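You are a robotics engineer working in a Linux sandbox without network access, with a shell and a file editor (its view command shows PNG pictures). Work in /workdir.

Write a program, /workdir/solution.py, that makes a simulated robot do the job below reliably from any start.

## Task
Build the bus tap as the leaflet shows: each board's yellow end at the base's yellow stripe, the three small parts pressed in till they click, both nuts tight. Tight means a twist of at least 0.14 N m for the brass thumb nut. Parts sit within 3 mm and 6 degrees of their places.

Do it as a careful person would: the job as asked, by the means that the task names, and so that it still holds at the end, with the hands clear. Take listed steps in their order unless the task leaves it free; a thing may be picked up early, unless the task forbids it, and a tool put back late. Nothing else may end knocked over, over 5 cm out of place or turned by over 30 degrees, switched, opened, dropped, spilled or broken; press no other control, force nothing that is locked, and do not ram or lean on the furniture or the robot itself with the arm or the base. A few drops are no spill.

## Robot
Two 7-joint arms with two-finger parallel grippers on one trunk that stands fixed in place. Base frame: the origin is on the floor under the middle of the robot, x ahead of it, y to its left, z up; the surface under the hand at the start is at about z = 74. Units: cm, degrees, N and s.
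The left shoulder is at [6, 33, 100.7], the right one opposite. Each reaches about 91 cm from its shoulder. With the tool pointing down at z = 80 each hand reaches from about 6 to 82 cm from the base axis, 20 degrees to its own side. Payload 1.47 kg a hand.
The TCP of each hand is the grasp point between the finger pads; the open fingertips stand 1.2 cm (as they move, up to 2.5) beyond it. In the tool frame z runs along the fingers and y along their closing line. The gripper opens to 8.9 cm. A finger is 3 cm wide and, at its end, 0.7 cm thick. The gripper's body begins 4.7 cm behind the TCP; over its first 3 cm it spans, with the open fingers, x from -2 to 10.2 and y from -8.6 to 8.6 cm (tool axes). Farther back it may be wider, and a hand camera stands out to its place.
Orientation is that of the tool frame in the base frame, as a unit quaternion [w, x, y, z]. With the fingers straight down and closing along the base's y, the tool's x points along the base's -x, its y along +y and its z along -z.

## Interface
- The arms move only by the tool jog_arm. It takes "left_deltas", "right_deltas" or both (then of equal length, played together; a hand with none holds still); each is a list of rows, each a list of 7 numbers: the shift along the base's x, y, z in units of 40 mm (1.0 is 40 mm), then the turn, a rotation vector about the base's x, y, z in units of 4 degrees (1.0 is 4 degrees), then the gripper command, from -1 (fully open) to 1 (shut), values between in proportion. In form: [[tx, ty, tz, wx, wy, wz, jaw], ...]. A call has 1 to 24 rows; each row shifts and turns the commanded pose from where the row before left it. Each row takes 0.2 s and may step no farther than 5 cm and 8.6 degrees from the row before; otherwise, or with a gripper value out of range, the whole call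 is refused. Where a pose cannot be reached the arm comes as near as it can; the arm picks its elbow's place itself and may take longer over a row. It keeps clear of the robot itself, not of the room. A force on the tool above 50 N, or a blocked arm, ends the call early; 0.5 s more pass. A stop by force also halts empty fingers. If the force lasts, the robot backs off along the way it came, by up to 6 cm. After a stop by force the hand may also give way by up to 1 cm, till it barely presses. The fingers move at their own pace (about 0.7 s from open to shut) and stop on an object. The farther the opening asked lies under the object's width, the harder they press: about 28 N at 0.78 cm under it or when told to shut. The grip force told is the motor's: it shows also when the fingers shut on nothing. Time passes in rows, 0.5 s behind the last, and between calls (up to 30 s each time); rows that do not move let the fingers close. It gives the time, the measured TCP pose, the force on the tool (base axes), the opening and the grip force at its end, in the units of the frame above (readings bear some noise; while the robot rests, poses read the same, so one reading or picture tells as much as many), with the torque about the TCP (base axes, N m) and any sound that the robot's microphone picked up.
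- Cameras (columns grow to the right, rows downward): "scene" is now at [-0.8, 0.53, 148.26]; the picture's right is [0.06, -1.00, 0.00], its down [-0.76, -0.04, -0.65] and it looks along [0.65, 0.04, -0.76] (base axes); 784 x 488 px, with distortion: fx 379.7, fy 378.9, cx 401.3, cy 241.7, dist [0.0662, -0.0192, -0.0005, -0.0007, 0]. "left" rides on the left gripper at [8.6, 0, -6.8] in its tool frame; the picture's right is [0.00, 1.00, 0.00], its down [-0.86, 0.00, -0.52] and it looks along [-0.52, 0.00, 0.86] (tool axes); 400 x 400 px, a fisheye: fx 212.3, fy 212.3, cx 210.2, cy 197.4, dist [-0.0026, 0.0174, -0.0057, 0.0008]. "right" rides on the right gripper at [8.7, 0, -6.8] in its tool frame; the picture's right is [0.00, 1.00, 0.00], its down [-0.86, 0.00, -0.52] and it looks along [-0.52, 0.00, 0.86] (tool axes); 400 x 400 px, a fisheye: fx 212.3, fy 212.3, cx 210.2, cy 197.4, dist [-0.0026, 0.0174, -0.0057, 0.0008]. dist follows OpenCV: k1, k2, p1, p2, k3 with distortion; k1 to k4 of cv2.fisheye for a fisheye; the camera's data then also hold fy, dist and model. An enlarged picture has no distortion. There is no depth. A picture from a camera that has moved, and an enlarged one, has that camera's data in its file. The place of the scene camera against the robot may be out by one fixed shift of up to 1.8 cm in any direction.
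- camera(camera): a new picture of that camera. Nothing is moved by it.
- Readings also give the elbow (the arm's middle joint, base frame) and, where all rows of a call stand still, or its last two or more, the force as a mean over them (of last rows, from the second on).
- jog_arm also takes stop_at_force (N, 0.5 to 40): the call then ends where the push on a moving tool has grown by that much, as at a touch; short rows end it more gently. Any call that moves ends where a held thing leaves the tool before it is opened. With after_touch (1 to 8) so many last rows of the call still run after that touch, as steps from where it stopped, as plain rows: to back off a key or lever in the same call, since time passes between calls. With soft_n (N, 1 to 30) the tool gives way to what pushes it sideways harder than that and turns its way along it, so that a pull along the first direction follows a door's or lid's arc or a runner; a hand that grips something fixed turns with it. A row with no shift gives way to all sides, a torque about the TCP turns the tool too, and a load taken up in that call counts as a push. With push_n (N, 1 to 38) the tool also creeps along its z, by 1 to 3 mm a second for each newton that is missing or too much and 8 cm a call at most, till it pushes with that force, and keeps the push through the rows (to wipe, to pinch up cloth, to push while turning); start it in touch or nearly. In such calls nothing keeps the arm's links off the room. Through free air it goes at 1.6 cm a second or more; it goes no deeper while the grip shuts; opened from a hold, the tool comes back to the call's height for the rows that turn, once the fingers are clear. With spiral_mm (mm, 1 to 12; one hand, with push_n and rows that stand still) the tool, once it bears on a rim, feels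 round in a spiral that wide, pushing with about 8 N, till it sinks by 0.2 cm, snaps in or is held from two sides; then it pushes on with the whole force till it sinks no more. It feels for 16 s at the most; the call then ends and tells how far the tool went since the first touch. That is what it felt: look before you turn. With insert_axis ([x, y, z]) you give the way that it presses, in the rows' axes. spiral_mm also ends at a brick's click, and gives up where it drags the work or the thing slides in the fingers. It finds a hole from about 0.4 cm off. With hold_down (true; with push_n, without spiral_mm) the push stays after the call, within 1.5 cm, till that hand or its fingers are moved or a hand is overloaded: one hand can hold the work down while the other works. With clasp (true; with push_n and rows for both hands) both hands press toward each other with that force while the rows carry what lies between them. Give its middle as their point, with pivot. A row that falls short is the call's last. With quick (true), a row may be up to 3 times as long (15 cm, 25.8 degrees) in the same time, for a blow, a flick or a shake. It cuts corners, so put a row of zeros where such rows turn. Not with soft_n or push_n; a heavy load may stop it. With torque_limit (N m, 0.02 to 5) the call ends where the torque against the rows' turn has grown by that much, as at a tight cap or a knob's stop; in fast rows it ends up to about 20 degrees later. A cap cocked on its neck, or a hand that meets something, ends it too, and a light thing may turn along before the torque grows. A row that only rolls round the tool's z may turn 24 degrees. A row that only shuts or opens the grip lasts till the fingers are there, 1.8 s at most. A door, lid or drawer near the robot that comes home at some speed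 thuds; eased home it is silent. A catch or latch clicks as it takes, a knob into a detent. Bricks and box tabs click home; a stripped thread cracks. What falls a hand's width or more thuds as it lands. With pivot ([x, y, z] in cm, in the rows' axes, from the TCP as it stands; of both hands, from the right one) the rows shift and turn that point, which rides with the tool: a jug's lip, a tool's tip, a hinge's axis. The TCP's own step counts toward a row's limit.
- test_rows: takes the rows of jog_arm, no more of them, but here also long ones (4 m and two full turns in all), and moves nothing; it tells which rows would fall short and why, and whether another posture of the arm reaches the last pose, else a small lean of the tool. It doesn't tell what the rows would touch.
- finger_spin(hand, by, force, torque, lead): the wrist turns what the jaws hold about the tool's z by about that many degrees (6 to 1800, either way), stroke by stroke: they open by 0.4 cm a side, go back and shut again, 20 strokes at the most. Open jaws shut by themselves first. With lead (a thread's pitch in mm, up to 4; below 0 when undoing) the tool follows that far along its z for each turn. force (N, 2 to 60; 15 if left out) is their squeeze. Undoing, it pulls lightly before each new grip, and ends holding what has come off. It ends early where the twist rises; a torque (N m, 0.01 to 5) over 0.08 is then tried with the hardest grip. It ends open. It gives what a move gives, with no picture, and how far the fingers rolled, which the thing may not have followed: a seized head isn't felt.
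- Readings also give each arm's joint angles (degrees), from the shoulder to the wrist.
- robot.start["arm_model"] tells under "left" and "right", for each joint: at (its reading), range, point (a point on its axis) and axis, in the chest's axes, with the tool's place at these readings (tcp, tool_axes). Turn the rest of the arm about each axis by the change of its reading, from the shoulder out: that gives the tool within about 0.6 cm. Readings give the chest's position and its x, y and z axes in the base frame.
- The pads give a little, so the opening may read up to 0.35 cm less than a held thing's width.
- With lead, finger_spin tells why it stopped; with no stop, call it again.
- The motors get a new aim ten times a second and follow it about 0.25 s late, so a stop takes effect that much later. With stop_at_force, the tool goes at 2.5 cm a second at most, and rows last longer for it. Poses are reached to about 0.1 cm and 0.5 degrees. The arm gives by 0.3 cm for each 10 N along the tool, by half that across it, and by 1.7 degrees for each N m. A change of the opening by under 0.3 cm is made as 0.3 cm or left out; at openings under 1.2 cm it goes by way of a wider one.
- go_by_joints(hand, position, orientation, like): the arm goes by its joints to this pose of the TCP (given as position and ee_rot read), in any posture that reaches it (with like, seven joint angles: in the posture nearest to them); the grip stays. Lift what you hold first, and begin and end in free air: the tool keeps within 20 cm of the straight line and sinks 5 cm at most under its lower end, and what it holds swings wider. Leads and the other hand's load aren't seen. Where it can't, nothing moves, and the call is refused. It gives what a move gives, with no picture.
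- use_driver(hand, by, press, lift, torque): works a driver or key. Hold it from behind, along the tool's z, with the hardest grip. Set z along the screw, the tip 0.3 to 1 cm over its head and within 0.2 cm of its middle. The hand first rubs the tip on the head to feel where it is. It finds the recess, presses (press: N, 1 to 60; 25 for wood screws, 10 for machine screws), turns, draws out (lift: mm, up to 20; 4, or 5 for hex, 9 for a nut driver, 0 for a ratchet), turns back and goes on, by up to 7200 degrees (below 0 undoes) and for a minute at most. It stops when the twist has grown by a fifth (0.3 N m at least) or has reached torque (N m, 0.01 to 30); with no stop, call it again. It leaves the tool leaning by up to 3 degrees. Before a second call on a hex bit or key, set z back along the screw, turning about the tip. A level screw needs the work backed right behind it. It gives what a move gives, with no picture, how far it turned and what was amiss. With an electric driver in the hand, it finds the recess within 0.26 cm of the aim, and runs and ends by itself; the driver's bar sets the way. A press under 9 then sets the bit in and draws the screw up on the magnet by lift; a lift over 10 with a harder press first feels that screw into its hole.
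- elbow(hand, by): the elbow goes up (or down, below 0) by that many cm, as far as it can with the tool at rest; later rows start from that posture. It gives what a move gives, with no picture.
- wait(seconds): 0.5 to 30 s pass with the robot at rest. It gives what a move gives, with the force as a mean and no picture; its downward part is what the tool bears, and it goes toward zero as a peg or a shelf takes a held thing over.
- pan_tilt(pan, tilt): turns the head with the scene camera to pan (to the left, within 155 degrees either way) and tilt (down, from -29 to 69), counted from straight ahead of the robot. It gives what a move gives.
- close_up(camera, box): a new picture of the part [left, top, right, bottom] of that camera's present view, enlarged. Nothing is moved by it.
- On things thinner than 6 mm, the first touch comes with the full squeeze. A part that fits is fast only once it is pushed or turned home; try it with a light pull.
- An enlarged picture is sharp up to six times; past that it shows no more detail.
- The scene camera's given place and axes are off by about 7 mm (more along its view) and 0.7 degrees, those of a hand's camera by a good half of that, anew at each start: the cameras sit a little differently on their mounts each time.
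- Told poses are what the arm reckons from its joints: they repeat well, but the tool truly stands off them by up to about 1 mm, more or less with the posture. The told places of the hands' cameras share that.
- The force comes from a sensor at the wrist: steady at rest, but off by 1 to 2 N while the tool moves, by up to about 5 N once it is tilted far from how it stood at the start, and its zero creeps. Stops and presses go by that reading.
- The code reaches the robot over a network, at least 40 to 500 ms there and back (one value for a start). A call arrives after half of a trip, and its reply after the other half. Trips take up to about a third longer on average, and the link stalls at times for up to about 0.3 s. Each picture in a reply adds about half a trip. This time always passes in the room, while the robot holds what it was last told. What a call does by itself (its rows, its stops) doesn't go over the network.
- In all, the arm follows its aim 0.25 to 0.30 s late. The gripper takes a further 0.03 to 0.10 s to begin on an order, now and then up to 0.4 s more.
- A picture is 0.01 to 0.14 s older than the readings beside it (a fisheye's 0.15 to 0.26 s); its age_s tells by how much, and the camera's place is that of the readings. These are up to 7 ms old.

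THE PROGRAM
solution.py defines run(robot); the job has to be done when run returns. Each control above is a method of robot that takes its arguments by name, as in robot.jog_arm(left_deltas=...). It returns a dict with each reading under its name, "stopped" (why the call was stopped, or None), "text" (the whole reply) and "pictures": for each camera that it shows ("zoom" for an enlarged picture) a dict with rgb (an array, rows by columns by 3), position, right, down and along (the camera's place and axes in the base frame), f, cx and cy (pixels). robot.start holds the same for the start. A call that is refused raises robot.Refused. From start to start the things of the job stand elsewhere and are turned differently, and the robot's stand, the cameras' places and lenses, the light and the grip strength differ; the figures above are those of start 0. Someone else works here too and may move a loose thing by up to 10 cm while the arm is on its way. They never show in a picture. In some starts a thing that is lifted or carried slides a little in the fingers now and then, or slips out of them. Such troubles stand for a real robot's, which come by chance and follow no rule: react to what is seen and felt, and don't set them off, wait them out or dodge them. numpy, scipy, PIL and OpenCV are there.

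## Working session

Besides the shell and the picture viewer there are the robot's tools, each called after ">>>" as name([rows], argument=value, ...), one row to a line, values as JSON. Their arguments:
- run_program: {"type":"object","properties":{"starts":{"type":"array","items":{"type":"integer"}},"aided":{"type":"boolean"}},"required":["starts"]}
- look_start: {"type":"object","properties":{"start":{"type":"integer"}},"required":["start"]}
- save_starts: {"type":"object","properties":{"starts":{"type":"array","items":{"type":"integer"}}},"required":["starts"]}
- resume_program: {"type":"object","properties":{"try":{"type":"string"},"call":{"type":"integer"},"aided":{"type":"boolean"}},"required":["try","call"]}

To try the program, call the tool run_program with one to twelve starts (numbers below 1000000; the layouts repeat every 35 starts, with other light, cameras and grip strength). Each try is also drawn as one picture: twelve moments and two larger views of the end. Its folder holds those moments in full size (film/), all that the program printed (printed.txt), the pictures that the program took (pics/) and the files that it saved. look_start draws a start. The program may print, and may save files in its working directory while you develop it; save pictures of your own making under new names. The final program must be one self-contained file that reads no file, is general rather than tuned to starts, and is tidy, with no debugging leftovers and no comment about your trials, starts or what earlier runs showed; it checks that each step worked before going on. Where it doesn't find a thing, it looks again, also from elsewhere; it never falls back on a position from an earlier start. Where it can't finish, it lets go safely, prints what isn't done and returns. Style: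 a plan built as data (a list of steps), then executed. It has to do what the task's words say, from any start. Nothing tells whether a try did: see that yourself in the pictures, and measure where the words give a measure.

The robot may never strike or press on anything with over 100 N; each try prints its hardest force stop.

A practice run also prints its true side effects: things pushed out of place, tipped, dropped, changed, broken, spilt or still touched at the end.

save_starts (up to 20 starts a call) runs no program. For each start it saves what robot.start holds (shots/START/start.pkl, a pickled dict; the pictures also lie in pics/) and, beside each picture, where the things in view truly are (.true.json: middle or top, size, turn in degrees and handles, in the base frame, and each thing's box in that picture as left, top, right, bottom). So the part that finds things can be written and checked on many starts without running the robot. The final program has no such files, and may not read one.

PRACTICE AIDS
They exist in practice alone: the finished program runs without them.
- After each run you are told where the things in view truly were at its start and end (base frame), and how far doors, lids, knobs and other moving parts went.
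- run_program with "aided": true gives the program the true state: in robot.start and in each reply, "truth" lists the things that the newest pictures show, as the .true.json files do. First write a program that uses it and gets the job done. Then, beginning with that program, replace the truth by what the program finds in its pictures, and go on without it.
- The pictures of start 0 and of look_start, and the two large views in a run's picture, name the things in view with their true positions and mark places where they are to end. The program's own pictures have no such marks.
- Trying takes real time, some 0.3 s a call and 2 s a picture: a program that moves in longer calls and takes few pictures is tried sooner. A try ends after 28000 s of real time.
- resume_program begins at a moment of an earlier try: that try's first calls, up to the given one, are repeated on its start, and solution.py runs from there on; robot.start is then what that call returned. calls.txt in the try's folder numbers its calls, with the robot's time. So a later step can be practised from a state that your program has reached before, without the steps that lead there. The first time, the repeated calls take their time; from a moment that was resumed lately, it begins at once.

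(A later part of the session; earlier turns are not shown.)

```bash
cd /workdir; cat src/c_parts.py; cat dev/trace.py dev/rec.py dev/make.sh; head -c 6000 runs/039_start318/log.txt; ls runs/039_start318 runs/039_start318/pics | head -40
```

```text
# ---------------------------------------------------------------- the kit

PLATE, STANDOFF, BOARD, SPACER = 1.0, 0.6, 0.16, 2.4      # thicknesses and heights
POST_X, POST_Y = 4.3, 2.0
TALL_POST, SHORT_POST = 7.0, 6.4
NUT_PITCH = 0.8                                           # mm
POSTS = list(itertools.product((-POST_X, POST_X), (-POST_Y, POST_Y)))
MODULE_X, PURPLE_X = 1.7, 1.5                             # the sockets' places along their boards
SOCKET_TOP = 0.98                                         # over a board's underside

# The lettering on a module reads from its long nose to its short one.
LETTERING = {
    "red": """......###..##.##..#.###..###.......
              ......##....#.#...#.##..#..##......
              ......#.#...###...#..####...#......
              ......#.#...###...#.#.####.##......
              ......##.....#....#..##..###.......""",
    "blue": """........###......#....#....#.......
               ......#######...###...##...#.......
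               ......##...##..####...###..#.......
               ......##.......####...###..#.......
               ......##.......##.##..######.......
               ......##......######..#..###.......
               ......##...##.#######.#..###.......
               .......#####..##...##.#...##.......
               ........###........................""",
}


def base_shape():
    """The origin lies on the plate, between the posts; the yellow stripe is at -x."""
    shape = Shape(0.25)
    shape.solid(oblong(-7.45, 7.45, -4.45, 4.45), -PLATE, 0)
    shape.mark(oblong(-7.33, 7.33, -4.34, 4.34), 0)
    shape.mark(oblong(-7.31, -5.78, -3.99, 3.99), 0)
    for x, y in POSTS:
        top, taper, tip = (TALL_POST, 0.1, 0.154) if x * y > 0 else (SHORT_POST, 0.4, 0.09)
        shape.prism(ring(x, y, 0.517, 6, 30), 0, STANDOFF)
        shape.prism(ring(x, y, 0.238, 16), STANDOFF, top - taper, top=False, foot=False)
        shape.mark(ring(x, y, tip, 8), top)
    shape.paint("yellow", [-6.9, -6.2], np.linspace(-3.6, 3.6, 10), [0], Z)
    shape.paint("grey", np.linspace(-3, 6.8, 6), np.linspace(-3, 3.9, 5), [0], Z)
    return shape


def board_shape(colour):
    """The origin lies on the underside, between the holes; the yellow end is at -x."""
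    shape = Shape(0.2)
    shape.prism(oblong(-5.62, 5.0, -2.8, 2.8), 0, BOARD)
    shape.edge([-4.97, -2.8, BOARD], [-4.97, 2.8, BOARD], Z, Z)
    for x, y in POSTS:
        shape.mark(ring(x, y, 0.315, 12), BOARD)
    shape.paint("yellow", [-5.3], np.linspace(-2.5, 2.5, 12), [BOARD], Z)
    shape.paint(colour, [-4.6, -3.6, 3.7, 4.6], [-1.2, -0.4, 0.4, 1.2], [BOARD], Z)
    shape.paint(colour, np.linspace(-3, 3, 6), [-2.55, 2.55], [BOARD], Z)
    if colour == "dark":
        for x in (-MODULE_X, MODULE_X):
            shape.prism(oblong(x - 1.505, x + 1.385, -0.64, 0.64), BOARD, SOCKET_TOP, foot=False)
            shape.mark(oblong(x - 1.365, x + 0.065, -0.5, 0.5), SOCKET_TOP)
            shape.mark(oblong(x + 0.385, x + 1.245, -0.5, 0.5), SOCKET_TOP)
            shape.paint("white", x + np.linspace(-1.3, 1.3, 4), [-0.55, 0.55], [SOCKET_TOP], Z)
    elif colour == "green":
        shape.prism(oblong(0.43, 2.55, -0.64, 0.64), BOARD, SOCKET_TOP)
        shape.mark(oblong(0.57, 2.41, -0.5, 0.5), SOCKET_TOP)
        shape.paint("dark", np.linspace(0.6, 2.4, 4), [-0.45, 0.45], [SOCKET_TOP], Z)
    else:
        shape.prism(oblong(-1.48, 1.48, -0.56, 0.56), BOARD, 1.5)
        for x in (-1, 0, 1):
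            shape.mark(ring(x, 0, 0.26, 8), 1.5)
        shape.paint("green", np.linspace(-1.3, 1.3, 6), [-0.4, 0.4], [1.5], Z)
    return shape


def yellow_ends():
    """The room that the yellow stripe and the boards' yellow ends take up."""
    shape = Shape()
    shape.solid(oblong(-7.3, -5.0, -4.0, 4.0), 0, SHORT_POST)
    return shape


def plug_shape(colour, length, width, noses):
    shape = Shape(length / 22)
    low, high = [-length / 2, -width / 2, -0.3], [length / 2, width / 2, 1.0]
    shape.prism(oblong(low[0], high[0], low[1], high[1]), -0.3, 1.0, rounding=0.08)
    shape.paint_box(colour, low, high)
    for x0, x1 in noses:
        shape.prism(oblong(x0, x1, -0.36, 0.36), -1.0, -0.3, top=False, rounding=0.03)
        shape.paint_box("dark", [x0, -0.36, -1.0], [x1, 0.36, -0.3], 2)
    return shape


def spacer_shape():
    shape = Shape(0.15)
    top = SPACER / 2
    for y in (-POST_Y, POST_Y):
        shape.prism(ring(0, y, 0.59), -top, top)
        for side in (-1, 1):
            shape.mark(ring(0, y, 0.428, 12), side * top, side)
            shape.paint("dark", [-0.1, 0.1], [y - 0.1, y + 0.1], [side * top], side * Z)
    shape.prism(oblong(-0.47, 0.47, -1.55, 1.55), -top, top, rounding=0.05)
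    edges = shape.edges
    shape.edges = edges[(abs(abs(edges[:, 1]) - 1.5) > 0.11) | (abs(edges[:, 0]) > 0.38)]
    shape.paint_box("white", [-0.47, -1.4, -top], [0.47, 1.4, top], 4)
    return shape


def nut_shape():
    """A knurled head on a narrower collar."""
    shape = Shape(0.15, rough=0.035)
    shape.prism(ring(0, 0, 1.03), -0.4, 0.7)
    shape.prism(ring(0, 0, 0.72), -0.7, -0.4, top=False)
    for side, hole in ((-1, 0.34), (1, 0.28)):
        shape.mark(ring(0, 0, hole, 12), 0.7 * side, side)
        shape.paint("gleam", [-0.48, 0.48], [-0.4, 0, 0.4], [0.7 * side], side * Z)
        shape.paint("dark", [-0.06, 0.06], [-0.06, 0.06], [0.7 * side], side * Z)
    for x, y in ring(0, 0, 1.03, 8):
        shape.paint("brass", [x], [y], [0.3], unit([x, y, 0]))
    return shape


def collar_shape():
    """The rim of a nut's collar alone."""
    shape = Shape(0.15, rough=0.035)
    shape.mark(ring(0, 0, 0.72), -0.7, -1)
    shape.paint("gleam", [-0.48, 0.48], [0], [-0.7], -Z)
    return shape


@dataclass(eq=False)
class Kind:
    """A kind of part."""
    name: str
    shape: Shape
    colour: str                      # what it is noticed by
    holds: tuple = ()                # (closing axis, low corner, high corner); it is fitted by the first
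    rests: tuple = (Z,)              # which of its axes may point up when it lies about
    twins: tuple = (np.eye(4),)      # turns that leave it the same
    ledge: float = 0.0               # how high over its underside the fingertips have to stay
    round: bool = False              # whether its turn about its own z is of no account

    def __post_init__(self):
        self.size = np.ptp(self.shape.corners, axis=0).max()

    def height(self, up):
        """How high its origin is when it rests with that axis up."""
        return -(self.shape.corners @ up).min()

    def settles(self, up):
        """The axis that points up at rest, if it is let go with this one up."""
        return max(self.rests, key=lambda axis: axis @ up)

    def resting(self, level, step):
        """Its poses when it rests at that level, turned in steps of so many degrees."""
        poses = []
        for up in self.rests:
            alike = sum(np.allclose(apply(twin, up), up) for twin in self.twins)
            poses += [shift(z=level + self.height(up)) @ turn(Z, yaw) @ swing(up, Z)
                      for yaw in np.arange(0, 360 / alike, step)]
        return poses

    def tidied(self, pose):
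        """Of the poses that look the same, the one with a resting axis most nearly up; and that axis."""
        if self.round:
            pose = pose @ turn(Z, np.degrees(np.arctan2(pose[2, 1], pose[2, 0])))
        return max(((pose @ twin, up) for twin in self.twins for up in self.rests),
                   key=lambda pair: pair[0][2, :3] @ pair[1])


def board_kind(name, colour, noticed_by, x0, x1, half_width, top):
    block = [x0, -half_width, BOARD], [x1, half_width, top]
    return Kind(name, board_shape(colour), noticed_by, ((Y, *block), (X, *block)), ledge=BOARD + 0.05)


def plug_kind(name, colour, length, width, noses, twins=(np.eye(4),)):
    low, high = [-length / 2, -width / 2, -0.3], [length / 2, width / 2, 1.0]
    return Kind(name, plug_shape(colour, length, width, noses), colour,
                ((Y, low, high), (X, low, high), (Z, [*low[:2], -1.0], high)), (Z, Y, -Y, X, -X, -Z), twins)


MODULE_NOSES = ((-1.16, -0.1), (0.56, 1.11))

BASE = Kind("base", base_shape(), "yellow")
BLACK = board_kind("black board", "dark", "yellow", -3.21, 3.09, 0.64, SOCKET_TOP)
GREEN = board_kind("green board", "green", "green", 0.43, 2.55, 0.64, SOCKET_TOP)
BROWN = board_kind("brown board", "brown", "green", -1.48, 1.48, 0.56, 1.5)
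BOARDS = BLACK, GREEN, BROWN
BLUE = plug_kind("blue module", "blue", 2.8, 2.0, MODULE_NOSES)
RED = plug_kind("red module", "red", 2.8, 2.0, MODULE_NOSES)
PURPLE = plug_kind("purple plug", "purple", 2.0, 1.3, ((-0.72, 0.72),), (np.eye(4), turn(Z, 180)))
BAR = Kind("spacer", spacer_shape(), "white",
           ((Y, [-0.5, -2.59, -0.5], [0.5, 2.59, 1.2]), (X, [-0.48, -1.5, -0.9], [0.48, 1.5, 1.2]),
            *((apply(turn(Z, skew), Y), [-0.1, -2.59, -0.5], [0.1, 2.59, 1.2]) for skew in (-30, -18, 18, 30))),
           (Z, X), (np.eye(4), *(turn(axis, 180) for axis in (X, Y, Z))))
NUT = Kind("nut", nut_shape(), "brass", ((Y, [-0.9, -1.03, -0.7], [0.9, 1.03, 0.7]),), (Z, X, -Z),
           tuple(turn(Z, yaw) for yaw in range(0, 360, 30)), round=True)




# ======== dev trace (not part of the final program)
import pickle, time, traceback, sys
from PIL import Image
np.set_printoptions(precision=2, suppress=True, linewidth=200)
_L = open('log.txt', 'w'); _T0 = time.time(); _S = dict(n=0, calls=0, clock=0, truth=[], rec=[], builder=None)
def _say(*a): print(f"[{_S['calls']} t{_S['clock']:.0f} r{time.time()-_T0:.0f}]", *a, file=_L, flush=True)
def _p(p): return f"{p[:3,3]}/{Rotation.from_matrix(p[:3,:3]).as_euler('ZYX',degrees=True).round(1)}" if p is not None else 'None'
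def _tp(p):
    s=swing(p[:3,2],-Z); q=s@p
    return f"{p[:3,3]} yaw{np.degrees(np.arctan2(-q[1,0],-q[0,0])):.0f} tilt{angle_between(p[:3,2],-Z):.0f}"
def _true(kind, pose):
    key = {'base':'tap base','black board':'black int','green board':'green dri','brown board':'brown','blue module':'blue trans','red module':'red iso','purple plug':'purple','spacer':'spacer bar','nut':'thumb nut'}[kind.name]
    c = apply(pose, (kind.shape.corners.min(0)+kind.shape.corners.max(0))/2)
    ts = sorted((t for t in _S['truth'] if key in t['name']), key=lambda t: np.linalg.norm(c-t['centre']))
    return f"  TRUE d{np.array(ts[0]['centre'])-c} yaw{ts[0]['yaw']} tilt{ts[0]['tilt']}" if ts else ''
class _Robot:
    def __init__(s, r): s._r = r; s.start = r.start; s.Refused = r.Refused
    def __getattr__(s, name):
        def call(**k):
            _S['calls'] += 1; r = getattr(s._r, name)(**k); _S['clock'] = r.get('clock', _S['clock'])
            if 'truth' in r and r.get('pictures'): _S['truth'] = r['truth']
            h = 'left' if 'left_deltas' in k or k.get('hand') == 'left' else 'right'
            if name == 'test_rows' and 'short' in r['text']: _say('    TEST', r['text'][:200])
            _S['last'] = r.get('text', '')
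            if name in ('jog_arm', 'finger_spin', 'go_by_joints') and (r['stopped'] or r.get('heard') or 'push_n' in k or name == 'finger_spin' or 0):
                _say('    ', name, h, {a: b for a, b in k.items() if 'deltas' not in a and a not in ('insert_axis','soft_n','hand','position','orientation','like','lead')}, r[h+'_position'], 'F', r[h+'_contact_force'], 'T', r[h+'_wrist_torque'], 'w', r[h+'_width'], (r['stopped'] or '')[:90], r.get('heard') or '', [l for l in r['text'].splitlines() if 'roll' in l] if name == 'finger_spin' else '')
            return r
        return call
def _wrap(owner, name, after=None, before=None):
    f = owner[name] if isinstance(owner, dict) else getattr(owner, name)
    def g(*a, **k):
        m = before(*a, **k) if before else None
        try: r = f(*a, **k)
        except Trouble as t:
            _say('!!', name, t, *((_S['last'][:700].replace(chr(10), '; '),) if name == 'follow' else ())); raise
        except Exception:
            _say('!!!', name, traceback.format_exc()[-600:]); raise
        if after: after(r, m, *a, **k)
        return r
    if isinstance(owner, dict): owner[name] = g
    else: setattr(owner, name, g)
    return g
def _tag(view, m, *a, **k):
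    _S['n'] += 1; view.id = _S['calls']
def _keep(what, kind, pose, views, **more):
    _S['rec'].append(dict(what=what, kind=kind.name, pose=pose, call=_S['calls'], truth=_S['truth'], views=[dict(id=v.id, focal=v.focal, centre=v.centre, told=v.told, correction=v.correction, planes=None if v.screen is None else v.screen.planes, white=_S['builder'].head.white if v.size[0] > 400 else None) for v in views], **more))
    pickle.dump(_S['rec'], open('rec.pkl', 'wb'))
_wrap(Hand, 'look', _tag); _wrap(Head, 'look', _tag)
def _rec(r, m, kind, views, *a):
    _say('  recognise', kind.name, [v.id for v in views], 'scene' if views[0].size[0] > 400 else '', f'{r[0]:.2f}', np.array(support(kind.shape, r[1], views)), f'{lettering(kind, r[1], views):.2f}' if kind.colour in LETTERING else '', _p(r[1]), _true(kind, r[1])); _keep('recognise', kind, r[1], views, place=a[0], table=a[1], spread=a[2])
_wrap(globals(), 'recognise', _rec)
def _cc(r, m, sightings, height=None):
    s = as_step(r[0]); _say('  calibration', np.degrees(s[:3]), s[3:], _p(r[1]), _true(BASE, r[1]))
    for v, p in sightings if height else []:
        e = as_step(inverse(r[1]) @ v.told @ r[0] @ inverse(v.pose) @ p); _say('     ', v.id, np.degrees(e[:3]), e[3:], np.array(support(BASE.shape, p, [v]))); _keep('calibrate', BASE, p, [v])
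_wrap(globals(), 'camera_correction', _cc)
_wrap(Planner, 'plan', lambda t, m, *a: _say('  plan', *((t.hand.side, 'FINAL' if t.final else 'stage', f'cost {t.cost:.2f} w{t.grip.width:.1f} o{t.grip.opening:.1f} gc{t.grip.cost:.2f}', _tp(t.start @ t.grip.pose), '->', _tp(t.end @ t.grip.pose)) if t else ('NONE',)), f'{time.time()-m:.1f}s'), lambda *a: time.time())
_wrap(Builder, 'carry_out', None, lambda b, step: (_S.update(builder=b), _S.pop('seated', 0), _say('=====', step.action.__name__, step.kind.name, np.array(step.place), step.begun)))
_wrap(Bench, 'find_base', lambda r, m, b: _say('table', round(b.table, 2)), lambda b: _S.update(builder=b))
_wrap(Bench, 'check_base', lambda r, m, b: gap(m, b.base)[0] > 0 and _say('  BASE ANEW', _p(m), _p(b.base), _true(BASE, b.base)), lambda b: b.base.copy())
_wrap(Bench, 'seen_from_hand', lambda r, m, b, kind, point, *a: _say('  from hand', np.array(point), [_p(p) for p in r]))
_wrap(Builder, 'pick', lambda r, m, b, t, kind, *a: _say('  picked', t.hand.read('width'), 'offset', as_step(t.hand.load.pose @ t.grip.pose)[3:], t.hand.read('joint angles').round()))
def _ml(r, old, hand, view, *a):
    e = as_step(inverse(old) @ hand.load.pose); k = hand.load.kind; p = hand.pose @ hand.load.pose
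    _say('  load', view.id, 'moved', hand.load.pose[:3, 3] - old[:3, 3], np.degrees(old[:3,:3] @ e[:3]).round(1), np.array(support(k.shape, p, [view])), _true(k, p)); _keep('load', k, p, [view], tool=hand.pose, old=old, width=hand.load.width)
_wrap(Hand, 'measure_load', _ml, lambda hand, view, *a: hand.load.pose.copy())
def _tr(r, old, b, view, board=None, far=False):
    e = as_step(inverse(old) @ b.base); f = as_step(inverse(b.base) @ r)
    v = view.past(b.assembly(without=BASE).moved(b.base))
    _say('  track', view.id, 'far' if far else '', e[3:5], np.degrees(e[2]).round(2), np.array(support(BASE.shape, b.base, [v])), *(('board', f[3:5], np.degrees(f[2]).round(2)) if board else ()), _true(BASE, b.base)); _keep('track', BASE, b.base, [v])
_wrap(Bench, 'track', _tr, lambda b, *a, **k: b.base.copy())
def _lu(r, m, b, hand, step, slot, lift):
    e = inverse(b.base) @ hand.pose @ inverse(r) @ b.base; _S['seated'] = r
    _say('  lined up: off', apply(inverse(frame(b.base[:3,:3])), hand.pose[:3,3] - r[:3,3]) - [0,0,lift], np.degrees(as_step(e)[:3]).round(1), hand.read('joint angles').round())
_wrap(Builder, 'line_up', _lu)
for _n in ('press', 'seek'): _wrap(Hand, _n, lambda r, m, hand, *a, _n=_n: 'seated' in _S and _say('      off', _n, apply(inverse(frame(_S['builder'].base[:3,:3])), hand.pose[:3,3] - _S['seated'][:3,3]), np.degrees(as_step(_S['seated'] @ inverse(hand.pose))[:3]).round(1)))
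_wrap(Builder, 'seating', lambda r, m, *a: _say('  seating', r and round(r, 2)))
_wrap(Hand, 'follow')
_wrap(Hand, 'open', lambda r, m, hand, w: np.linalg.norm(m[1]) > 4 and _say('      opened', hand.pose[:3, 3] - m[0][:3, 3], m[1], hand.read('contact_force')), lambda hand, w: (hand.pose, hand.read('contact_force')))
_merit = merit
def merit(kind, pose, views):
    r = _merit(kind, pose, views); who = sys._getframe(1).f_code.co_name
    if who in ('pick', 'is_seated', 'sight_base', 'seating'):
        b = _S['builder']; _say('   merit', who, views[0].id, f'{r:.2f}', np.array(support(kind.shape, pose, views)), _p(inverse(b.base) @ pose if 'seat' in who else pose), _true(kind, pose)); _keep(who, kind, pose, views)
    return r
_run = run
def run(robot):
    global plan
    full = plan()
    plan = lambda: full[:LIMIT or None]
    try: _run(_Robot(robot))
    except Exception: _say(traceback.format_exc()); print('CRASH', traceback.format_exc()[-400:])
    _say('end'); print('calls', _S['calls'], 'clock', _S['clock'], 'real', round(time.time()-_T0))
exec(open('/workdir/dev/off.py').read())
from PIL import Image
KINDS={k.name:k for k in (BASE,BLACK,GREEN,BROWN,BLUE,RED,PURPLE,BAR,NUT)}
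KEY={'base':'tap base','black board':'black int','green board':'green dri','brown board':'brown','blue module':'blue trans','red module':'red iso','purple plug':'purple','spacer':'spacer bar','nut':'thumb nut'}
def recs(run): return pickle.load(open(f'/workdir/runs/{run}/rec.pkl','rb'))
def zoom(run,call):
    calls=[int(l.split()[0]) for l in open(f'/workdir/runs/{run}/calls.txt') if 'close_up' in l]
    files=sorted(glob.glob(f'/workdir/runs/{run}/pics/*zoom.png'),key=lambda f:int(f.split('/')[-1].split('_')[0]))
    return files[calls.index(call)]
def rview(run,d):
    rgb=np.array(Image.open(zoom(run,d['id'])).convert('RGB'))
    if d['white'] is not None: rgb=whitened(rgb,d['white'])
    sc=None
    if d['planes'] is not None: sc=Shape(); sc.planes=d['planes']
    v=View(rgb,d['focal'],d['centre'],d['told'],d['correction'],sc); v.id=d['id']; return v
def truth(r):
    kind=KINDS[r['kind']]; c=apply(r['pose'],(kind.shape.corners.min(0)+kind.shape.corners.max(0))/2)
    ts=sorted((t for t in r['truth'] if KEY[kind.name] in t['name']),key=lambda t:np.linalg.norm(c-t['centre']))
    return (ts[0],np.array(ts[0]['centre'])-c) if ts else (None,None)
def save(ims,cols,path='/tmp/g.png'):
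    h=max(i.shape[0] for i in ims); w=max(i.shape[1] for i in ims)
    out=np.zeros((h*-(-len(ims)//cols),w*cols,3),np.uint8)
    for n,i in enumerate(ims): out[n//cols*h:n//cols*h+i.shape[0],n%cols*w:n%cols*w+i.shape[1]]=i
    Image.fromarray(out).save(path)
import json
class Fake:
    def __init__(s,n): s.start=pickle.load(open(f'/workdir/shots/{n}/start.pkl','rb'))
def hands_of(n): r=Fake(n); return [Hand(r,s) for s in('left','right')]
def scene(run,call,like):
    f=zoom(run,call); j=json.load(open(f[:-3]+'json'))
    return View(whitened(np.array(Image.open(f).convert('RGB')),like['white']),j['f'],(j['cx'],j['cy']),told_pose(j),like['correction'])
#!/bin/bash
# usage: make.sh [limit]   (dev build with trace) ; make.sh final
cd /workdir
if [ "$1" = final ]; then cat src/[a-z]_*.py > solution.py; else (cat src/[a-z]_*.py dev/trace.py; echo "LIMIT = ${1:-0}"; echo "ATTEMPTS = ${2:-6}") > solution.py; fi
python3 -c "import ast;ast.parse(open('solution.py').read())" && wc -l solution.py
[10 t19 r26]    merit sight_base 10 0.47 [0.46 0.5 ] [58.17  5.19 75.32]/[40.7  0.2  1.3] 
[13 t25 r32]    merit sight_base 13 0.43 [0.43 0.42] [60.32  6.94 75.42]/[40.6 -0.1 -1.3] 
[16 t30 r39]    merit sight_base 16 0.68 [0.58 0.91] [60.09  5.56 75.78]/[40.9  0.5  1.3] 
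[19 t35 r46]    merit sight_base 19 0.95 [0.93 1.  ] [59.51  6.03 75.31]/[40.7 -0.2  0.1] 
[19 t35 r46]   calibration [-0.01  0.53 -1.04] [ 0.06 -0.86  1.42] [60.34  6.07 73.98]/[41.8  0.2 -0.3] 
[19 t35 r46]   calibration [ 0.05  0.   -0.57] [0.09 0.75 0.61] [59.05  5.59 75.56]/[41.2  0.2  0.9] 
[19 t35 r46]   calibration [-0.05  1.29 -3.34] [-0.55 -1.48  3.97] [60.81  5.64 71.43]/[43.9  0.8 -0.7] 
[19 t35 r46]   calibration [-0.39  1.74 -2.63] [-0.04 -1.15  2.75] [59.66  6.07 72.84]/[43.6  0.2  0.1] 
[19 t35 r46] !! find_base the base was not found
[26 t55 r69]    merit sight_base 26 0.47 [0.45 0.52] [58.01  5.02 75.34]/[40.6  0.1  0.9] 
[29 t61 r77]    merit sight_base 29 0.42 [0.42 0.42] [60.32  6.84 75.46]/[40.2 -2.3  2.4] 
[32 t67 r85]    merit sight_base 32 0.67 [0.56 0.92] [60.18  5.5  75.96]/[40.5 -0.3  0.6] 
[35 t72 r93]    merit sight_base 35 0.95 [0.93 1.  ] [59.5   6.05 75.29]/[40.7 -0.2  0.1] 
[35 t72 r93]   calibration [ 1.49  0.18 -0.31] [ 0.17 -0.14  1.57] [60.33  6.06 73.91]/[40.6 -1.3  0.7] 
[35 t72 r93]   calibration [-0.15 -0.05 -0.12] [0.14 0.9  0.52] [58.96  5.47 75.82]/[40.6 -0.1  0.7] 
[35 t72 r93]   calibration [ 0.6  -0.   -0.37] [-0.21 -1.32  4.39] [60.93  5.66 71.  ]/[40.8 -0.4  0.8] 
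[35 t72 r93]   calibration [-0.06  1.   -1.49] [ 0.22 -0.94  2.99] [59.62  6.18 72.85]/[42.1 -0.6  0.3] 
[35 t72 r93] !! find_base the base was not found
[42 t92 r114]    merit sight_base 42 0.45 [0.44 0.49] [58.07  5.09 75.29]/[41.   2.4  1.4] 
[45 t98 r121]    merit sight_base 45 0.42 [0.42 0.42] [60.36  6.92 75.44]/[40.6  0.  -1.5] 
[48 t104 r127]    merit sight_base 48 0.69 [0.6  0.92] [59.93  5.62 75.57]/[41.3  1.4  2.6] 
[51 t109 r133]    merit sight_base 51 0.95 [0.93 1.  ] [59.5   6.05 75.3 ]/[40.7 -0.2  0.1] 
[51 t109 r133]   calibration [ 0.23  0.57 -1.93] [ 0.11 -0.66  1.3 ] [60.28  6.06 74.05]/[42.7  0.4 -0.1] 
[51 t109 r133]   calibration [-0.76 -0.11 -1.08] [ 0.11  0.89 -0.14] [58.73  5.32 76.22]/[41.5  1.2  0.3] 
[51 t109 r133]   calibration [-0.48  1.26 -3.32] [-0.55 -1.74  4.14] [60.86  5.6  71.26]/[43.9  1.3 -0.7] 
[51 t109 r133]   calibration [-0.79  2.56 -2.6 ] [-0.43 -1.28  2.79] [59.51  6.1  72.72]/[44.5  1.8  0.5] 
[51 t109 r133] !! find_base the base was not found
[58 t129 r155]    merit sight_base 58 0.47 [0.45 0.52] [57.97  5.   75.35]/[40.7  0.5  1.2] 
[61 t135 r162]    merit sight_base 61 0.42 [0.43 0.42] [60.36  6.92 75.41]/[40.6  0.4 -1. ] 
[64 t140 r169]    merit sight_base 64 0.68 [0.58 0.9 ] [59.89  5.62 75.54]/[41.3  1.5  2.6] 
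[67 t145 r175]    merit sight_base 67 0.95 [0.93 1.  ] [59.51  6.03 75.3 ]/[40.7 -0.2  0.1] 
[67 t145 r175]   calibration [ 0.09  0.43 -1.83] [ 0.17 -0.72  1.23] [60.28  6.07 74.09]/[42.5  0.6 -0. ] 
[67 t145 r175]   calibration [ 0.03  0.25 -1.46] [-0.02  1.47 -0.31] [58.6   5.19 76.44]/[42.1  0.6  0.2] 
[67 t145 r175]   calibration [-0.22  0.8  -2.45] [-0.42 -1.7   4.38] [60.94  5.6  70.97]/[42.9  0.8 -0.5] 
[67 t145 r175]   calibration [-0.02  1.64 -2.54] [ 0.03 -0.95  2.89] [59.43  6.13 72.56]/[43.5  1.   0. ] 
[67 t145 r176] !! find_base the base was not found
[74 t165 r199]    merit sight_base 74 0.48 [0.47 0.5 ] [58.13  5.16 75.34]/[40.7  0.3  1.3] 
[77 t171 r208]    merit sight_base 77 0.42 [0.42 0.42] [60.31  6.8  75.42]/[40.3 -2.2  2.4] 
[80 t177 r215]    merit sight_base 80 0.68 [0.58 0.91] [59.9   5.63 75.51]/[41.3  1.5  2.7] 
[83 t182 r223]    merit sight_base 83 0.95 [0.93 1.  ] [59.5   6.05 75.29]/[40.7 -0.2  0.1] 
[83 t182 r223]   calibration [ 1.9   0.72 -2.39] [0.07 0.21 1.29] [60.18  6.03 74.15]/[42.9 -0.8  0.8] 
[83 t182 r223]   calibration [ 0.13  0.21 -1.45] [-0.06  1.3  -0.23] [58.73  5.27 76.28]/[42.1  0.5  0.3] 
[83 t182 r223]   calibration [ 0.6  -0.   -0.55] [-0.12 -1.14  3.89] [60.78  5.7  71.48]/[41.1 -0.4  1. ] 
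[83 t182 r223]   calibration [ 0.87  1.02 -0.81] [ 0.09 -0.52  2.75] [59.46  6.27 72.73]/[41.9  1.   1.5] 
[83 t182 r223] !! find_base the base was not found
[90 t202 r254]    merit sight_base 90 0.48 [0.47 0.5 ] [58.18  5.15 75.35]/[40.7 -0.   1.4] 
[93 t208 r265]    merit sight_base 93 0.41 [0.41 0.42] [60.29  6.86 75.42]/[40.7 -2.  -1.1] 
[96 t213 r275]    merit sight_base 96 0.69 [0.59 0.92] [59.94  5.6  75.54]/[41.   1.2  2.4] 
[99 t218 r284]    merit sight_base 99 0.95 [0.93 1.  ] [59.51  6.05 75.28]/[40.7 -0.2  0.1] 
[99 t218 r284]   calibration [ 0.77  1.9  -3.11] [-0.45 -0.36  1.38] [60.23  5.99 73.99]/[44.1 -0.1 -0.8] 
[99 t218 r284]   calibration [ 0.22  0.1  -1.27] [-0.05  1.32 -0.22] [58.77  5.25 76.29]/[41.8  0.3  0.5] 
[99 t218 r284]   calibration [ 0.29  1.93 -3.89] [-0.81 -1.26  3.96] [60.76  5.6  71.48]/[44.6  0.6 -0.8] 
[99 t218 r284]   calibration [ 0.15  2.93 -3.83] [-0.53 -0.75  2.69] [59.55  5.99 72.84]/[45.2  0.5 -0. ] 
[99 t218 r284]   calibration [-0.74 -2.07  0.11] [ 0.8   0.02 -0.21] [59.2   5.88 75.57]/[39.7  0.9  1.9] 
[105 t237 r313]    merit sight_base 105 0.90 [0.86 1.  ] [60.61  5.77 74.78]/[40.4 -0.2  0.1] 
[108 t244 r323]    merit sight_base 108 0.99 [0.98 1.  ] [59.85  5.24 74.13]/[40.3 -0.2  0. ] 
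[111 t250 r334]    merit sight_base 111 0.96 [0.94 1.  ] [58.47  5.7  74.2 ]/[40.2 -0.1 -0.4] 
[114 t254 r342]    merit sight_base 114 0.95 [0.93 1.  ] [58.8   6.55 74.39]/[40.2  0.1 -0.4] 
[114 t254 r342]   calibration [-0.24 -0.1   0.12] [-0.63 -0.34 -1.06] [59.29  5.74 75.18]/[40.2 -0.  -0.1] 
[114 t254 r342]   calibration [-0.19 -0.26  0.03] [-0.63 -0.11 -1.37] [59.24  5.69 75.55]/[40.1 -0.2 -0.1] 
[114 t254 r342]   calibration [-0.25  0.04 -0.27] [-0.71 -0.28 -1.22] [59.28  5.69 75.34]/[40.6 -0.1 -0.2] 
[114 t254 r342]   calibration [-0.18 -0.02 -0.18] [-0.66 -0.28 -1.19] [59.31  5.71 75.29]/[40.5 -0.1 -0.1] 
[114 t254 r343]   calibration [-0.74 -2.07  0.11] [ 0.8   0.02 -0.21] [59runs/039_start318:
calls.txt
film
film.png
log.txt
pics
printed.txt
rec.pkl
solution.py

runs/039_start318/pics:
000_left.json
000_left.png
000_right.json
000_right.png
000_scene.json
000_scene.png
002_scene.json
002_scene.png
009_zoom.json
009_zoom.png
013_zoom.json
013_zoom.png
017_zoom.json
017_zoom.png
021_zoom.json
021_zoom.png
025_zoom.json
025_zoom.png
031_zoom.json
031_zoom.png
035_zoom.json
035_zoom.png
039_zoom.json
039_zoom.png
043_zoom.json
043_zoom.png
047_zoom.json
047_zoom.png
053_zoom.json
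```

```bash
cd /workdir; cat src/f_table.py
```

```text
# ---------------------------------------------------------------- what stands on the table

CELL, CORNER, CELLS = 0.25, np.array([15.0, -70.0]), (380, 580)
GRID = CORNER + CELL * np.moveaxis(np.indices(CELLS), 0, -1)
WORK_AREA = oblong(30, 98, -48, 54)
LOW_CLUTTER, BATTERY_HEIGHT, LEAFLET_HEIGHT = 2.6, 8.0, 27.0


def disc(radius):
    return cv2.getStructuringElement(cv2.MORPH_ELLIPSE, (2 * int(radius) + 1,) * 2)


def under(heights, points):
    """A height map's values under the points."""
    cells = np.clip(np.rint((points[..., :2] - CORNER) / CELL).astype(int), 0, np.array(CELLS) - 1)
    return heights[cells[..., 0], cells[..., 1]]


def from_above(view, mask, z, outside=0):
    """A picture's mask as it falls on the grid at the height z."""
    plane = inverse(view.pose)[:3] @ [[0, CELL, CORNER[0]], [CELL, 0, CORNER[1]], [0, 0, z], [0, 0, 1]]
    lens = np.array([[view.focal, 0, view.centre[0]], [0, view.focal, view.centre[1]], [0, 0, 1]])
    flat = cv2.warpPerspective(mask.astype(np.uint8), lens @ plane, CELLS[::-1], borderValue=outside,
                               flags=cv2.INTER_NEAREST | cv2.WARP_INVERSE_MAP)
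    return flat > 0


def hull(view, mask, table):
    """For each cell, how high a thing could stand there that stays within the mask."""
    standing, heights = from_above(view, mask, table + 0.3), np.zeros(CELLS, np.float32)
    for level in np.arange(0.3, BATTERY_HEIGHT, 0.4):
        standing &= from_above(view, mask, table + level, outside=1)
        heights[standing] = level + 0.3
    return heights


class Head:
    """The head camera, whose errors are learnt from places that the hand cameras measured."""

    def __init__(self, robot):
        self.robot, self.correction, self.white, self.landmarks = robot, np.eye(4), None, []
        robot.pan_tilt(pan=0, tilt=52)
        self.picture = robot.camera(camera="scene")["pictures"]["scene"]
        self.told = told_pose(self.picture)

    def look(self, outline, z):
        """An enlarged picture of a stretch of the table."""
        local = apply(inverse(self.told @ self.correction), np.c_[outline, np.full(len(outline), z)])
        pixels = [self.picture["cx"], self.picture["cy"]] + self.picture["f"] * local[:, :2] / local[:, 2:]
        pixels = np.clip(pixels, 0, self.picture["rgb"].shape[1::-1])
        box = [int(edge) for edge in (*pixels.min(0), *pixels.max(0))]
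        picture = self.robot.close_up(camera="scene", box=box)["pictures"]["zoom"]
        lens = picture["f"], (picture["cx"], picture["cy"]), told_pose(picture), self.correction
        if self.white is None:
            sheets = leaflets(View(picture["rgb"], *lens), z)
            self.white = np.percentile(picture["rgb"][sheets], 75, axis=0) if sheets.any() else np.ones(3)
        return View(whitened(picture["rgb"], self.white), *lens)

    def learn(self, view, seemed, measured):
        """Take in that what seemed to lie at one place in the view lies at another."""
        if angle_between(seemed - view.eye, measured - view.eye) > 2.5:
            return
        self.landmarks.append((unit(apply(inverse(view.pose), seemed)), measured))
        rays, places = map(np.array, zip(*self.landmarks))

        def errors(step):
            misses = unit(apply(inverse(self.told @ nudge(step)), places)) - rays
            misses[-1] *= 2
            return np.r_[misses.ravel() / 0.003, step / np.repeat([0.012, 1.2], 3)]

        self.correction = nudge(optimize.least_squares(errors, np.zeros(6), loss="soft_l1", x_scale="jac").x)


def leaflets(view, table):
    """Which pixels show the big white sheets that stand at the back; their lower ends may lie in shade."""
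    saturation, value, scale = view.hsv[..., 1], view.hsv[..., 2], view.scale([65, 0, table])
    pale = saturation < 0.2

    def sheets(brightness):
        white = pale & (value > brightness * np.percentile(value[pale], 90))
        white = cv2.morphologyEx(white.astype(np.uint8), cv2.MORPH_CLOSE, disc(2))
        white = ndimage.binary_fill_holes(np.pad(white, ((1, 0), (1, 1)), constant_values=1))[1:, 1:-1]
        wide = np.ones((int(4 * scale), int(7 * scale)), np.uint8)
        return cv2.morphologyEx(white.astype(np.uint8), cv2.MORPH_OPEN, wide) > 0

    labels, _ = ndimage.label(sheets(0.78))
    downwards = [[0, 0, 0], [0, 1, 0], [0, 1, 0]]
    return ndimage.binary_dilation(np.isin(labels, labels[0][labels[0] > 0]), downwards, int(8 * scale), sheets(0.66))


def candidates(kind, view, table, barred):
    """Poses at which the kind may lie, outside the barred pixels; the likeliest come first."""
    tint, clutter = view.tint(kind.colour).copy(), view.clutter()
    scale = view.scale(view.on_level(view.size / 2, table))
    if kind.colour == "white":
        tint -= cv2.morphologyEx(tint, cv2.MORPH_OPEN, disc(1.6 * scale))
    tint = cv2.GaussianBlur(tint * ~barred, (0, 0), 0.5 * scale)
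    peaks = np.argwhere((tint == cv2.dilate(tint, disc(1.5 * scale))) & (tint > 0.08))
    places = view.on_level(peaks[np.argsort(-tint[tuple(peaks.T)]), ::-1], table + 1.2)
    places = places[((places[:, :2] > WORK_AREA[0] - 4) & (places[:, :2] < WORK_AREA[2] + 4)).all(1)]
    anchor = kind.shape.spots[kind.shape.colours == kind.colour, :3].mean(0)
    resting, found = kind.resting(table, 15 if kind.size > 4 else 30), []
    for place in places[:45]:
        poses = [shift(*(place - apply(pose, anchor))[:2]) @ pose for pose in resting]
        score, pose = search(kind.shape, poses, [view], 1.0 + 0.15 * kind.size)[0]
        own, near, far = (view.silhouette(kind.shape, pose, margin) for margin in (0, 0.5, 1.2))
        alone = (clutter & own).sum() / max(own.sum(), 1) - (clutter & far & ~near).sum() / max((far & ~near).sum(), 1)
        if (barred & own).sum() < 0.8 * own.sum():
            found.append((score + alone / max(kind.size, 3), pose))
    kept = []
    for _, pose in sorted(found, key=lambda result: -result[0]):
        if all(gap(pose, other)[0] > 0.4 * kind.size for other in kept):
            kept.append(pose)
    return kept


class Space:
    """What is in the hands' way, as height maps made from a picture of the whole work area."""

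    def __init__(self, view, table, shunned, work=None, wanted=None):
        """Shunned tool poses led to trouble; work is the assembly; wanted are the pixels of a part to be taken."""
        self.table, self.cruise, self.shunned = table, table + 10.5, shunned
        clutter, sheets, scale = view.clutter(), leaflets(view, table), view.scale([65, 0, table])
        behind = np.cumsum(np.cumsum(from_above(view, sheets, table), 0) > 0, 0) * CELL
        leaning = np.minimum(2.0 * behind + (behind > 0), LEAFLET_HEIGHT).astype(np.float32)
        leaning = np.maximum(leaning, cv2.dilate(leaning * (leaning > 6), np.ones((1, 9), np.uint8)))
        teal = cv2.morphologyEx((view.tint("teal") > 0.3).astype(np.uint8), cv2.MORPH_OPEN, disc(0.3 * scale))
        teal = cv2.morphologyEx(teal, cv2.MORPH_CLOSE, disc(0.5 * scale))
        batteries = np.mean([from_above(view, teal, table + level) for level in np.linspace(2.2, 5.8, 10)], 0) > 0.55
        self.fixed = table + np.maximum(leaning, np.float32(BATTERY_HEIGHT) * batteries)
        self.solid = self.fixed.copy()
        if work is not None:
            clutter &= ~view.silhouette(work, np.eye(4), 0)
            near = np.linalg.norm(GRID - work.corners.mean(0)[:2], axis=2) < 10
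            self.solid[near] = np.maximum(self.solid[near], work.tops(GRID[near]))
        self.loose = hull(view, clutter & ~sheets & (True if wanted is None else ~wanted), table)
        self.maps = {at_work: (cv2.dilate(heights, disc(1)), cv2.dilate(heights, disc(3)) + 0.5)
                     for at_work, heights in ((True, self.fixed), (False, self.solid))}
        taken = (self.loose > 0) | (self.solid > table)
        self.room = cv2.distanceTransform((~taken).astype(np.uint8), cv2.DIST_L2, 5) * CELL

    def blocks(self, pose, width, at_work=False):
        """Whether the gripper would hit the table, a leaflet, a battery or (unless at work) the assembly."""
        points, bulky = gripper_points(round(width, 1))
        points, (close, wide) = apply(pose, points), self.maps[at_work]
        return (points[:, 2] < np.where(bulky, under(wide, points), under(close, points) - 0.1)).any()

    def effort(self, hand, pose, width, at_work=False):
        """How awkward and how risky a pose is for a hand; infinite where it won't do."""
        if self.blocks(pose, width, at_work):
            return np.inf
        angles = hand.posture_at(pose)
        if angles is None:
            return np.inf
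        skin = hand.arm.skin(angles)
        lifted, miss = hand.arm.follow(angles, [shift(z=np.clip(self.cruise + 4 - pose[2, 3], 0, 9)) @ pose])
        if miss > 0.15 or (skin[:, 2] < under(self.maps[False][1], skin)).any():
            return np.inf
        points = apply(pose, gripper_points(round(width, 1))[0])
        height, loose = points[:, 2] - self.table, under(self.loose, points)
        risk = 0.06 * (height < np.minimum(loose, LOW_CLUTTER)).sum() + 0.01 * (height < loose).sum()
        risk += 2.5 * sum(np.hypot(*(inverse(pose) @ other)[:2, 3]) < 1.5 and gap(pose, other)[1] < 20
                          for other in self.shunned)
        return max(hand.arm.strain(angles), hand.arm.strain(lifted)) + risk

    def lifted(self, hand, pose):
        """The pose, raised till gripper and load pass over the assembly and the batteries."""
        points = gripper_points(hand.width)[0]
        if hand.load:
            points = np.vstack([points, apply(hand.load.pose, hand.load.kind.shape.corners)])
        return shift(z=max(0, self.cruise - apply(pose, points)[:, 2].min())) @ pose

    def travel(self, hand, goal):
        """Rise, cross over, and come down to the goal, as far as the height of free air; False if it can't."""
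        ends = [self.lifted(hand, pose) for pose in (hand.pose, goal)]
        tilt = max(angle_between(pose[:3, 2], -Z) for pose in ends)
        if tilt > 27 or any(self.blocks(pose, hand.width) for pose in hand.route(ends)[::2]):
            upright = [turned_in_place(swing(pose[:3, 2], -Z), pose) for pose in ends]
            ends[1:1] = [self.lifted(hand, shift(min(0, 58 - pose[0, 3])) @ pose) for pose in upright]
        route = next(filter(hand.reaches, (hand.route(ends, limit) for limit in (180, 140, 220))), None)
        if route:
            hand.follow(route, within=2.5)
        return bool(route)

    def viewpoint(self, hands, point, distance, slant, unlike=None):
        """The best hand and pose to look at a point from this distance, at about that slant."""
        options = []
        for hand, yaw, pitch in itertools.product(hands, range(0, 360, 30), (-30, -10, 12, 35)):
            pose = hand.facing(point, distance, turn(Z, yaw) @ DOWN @ turn(Y, pitch))
            sight = apply(pose, hand.lens[:3, 3]) - point
            cost = (abs(angle_between(sight, Z) - slant) / 15 + gap(hand.pose, pose)[1] / 400
                    + abs(point[1] - 33 * hand.sign) / 40 + (0 if hand.away else 0.2))
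            if unlike is not None:
                cost += 3 * ramp(angle_between(sight, unlike.eye - point), 40, 15)
            options.append((cost, hand, self.lifted(hand, pose)))
        return cheapest(options, lambda hand, pose: self.effort(hand, pose, hand.width))


def cheapest(options, more):
    """Of options (cost, ...), the best once more(...) is added to its cost; None if none will do."""
    best = None
    for cost, *option in sorted(options, key=lambda option: option[0]):
        if best and cost >= best[0]:
            break
        cost += more(*option)
        if cost < (best[0] if best else np.inf):
            best = (cost, *option)
    return best
```

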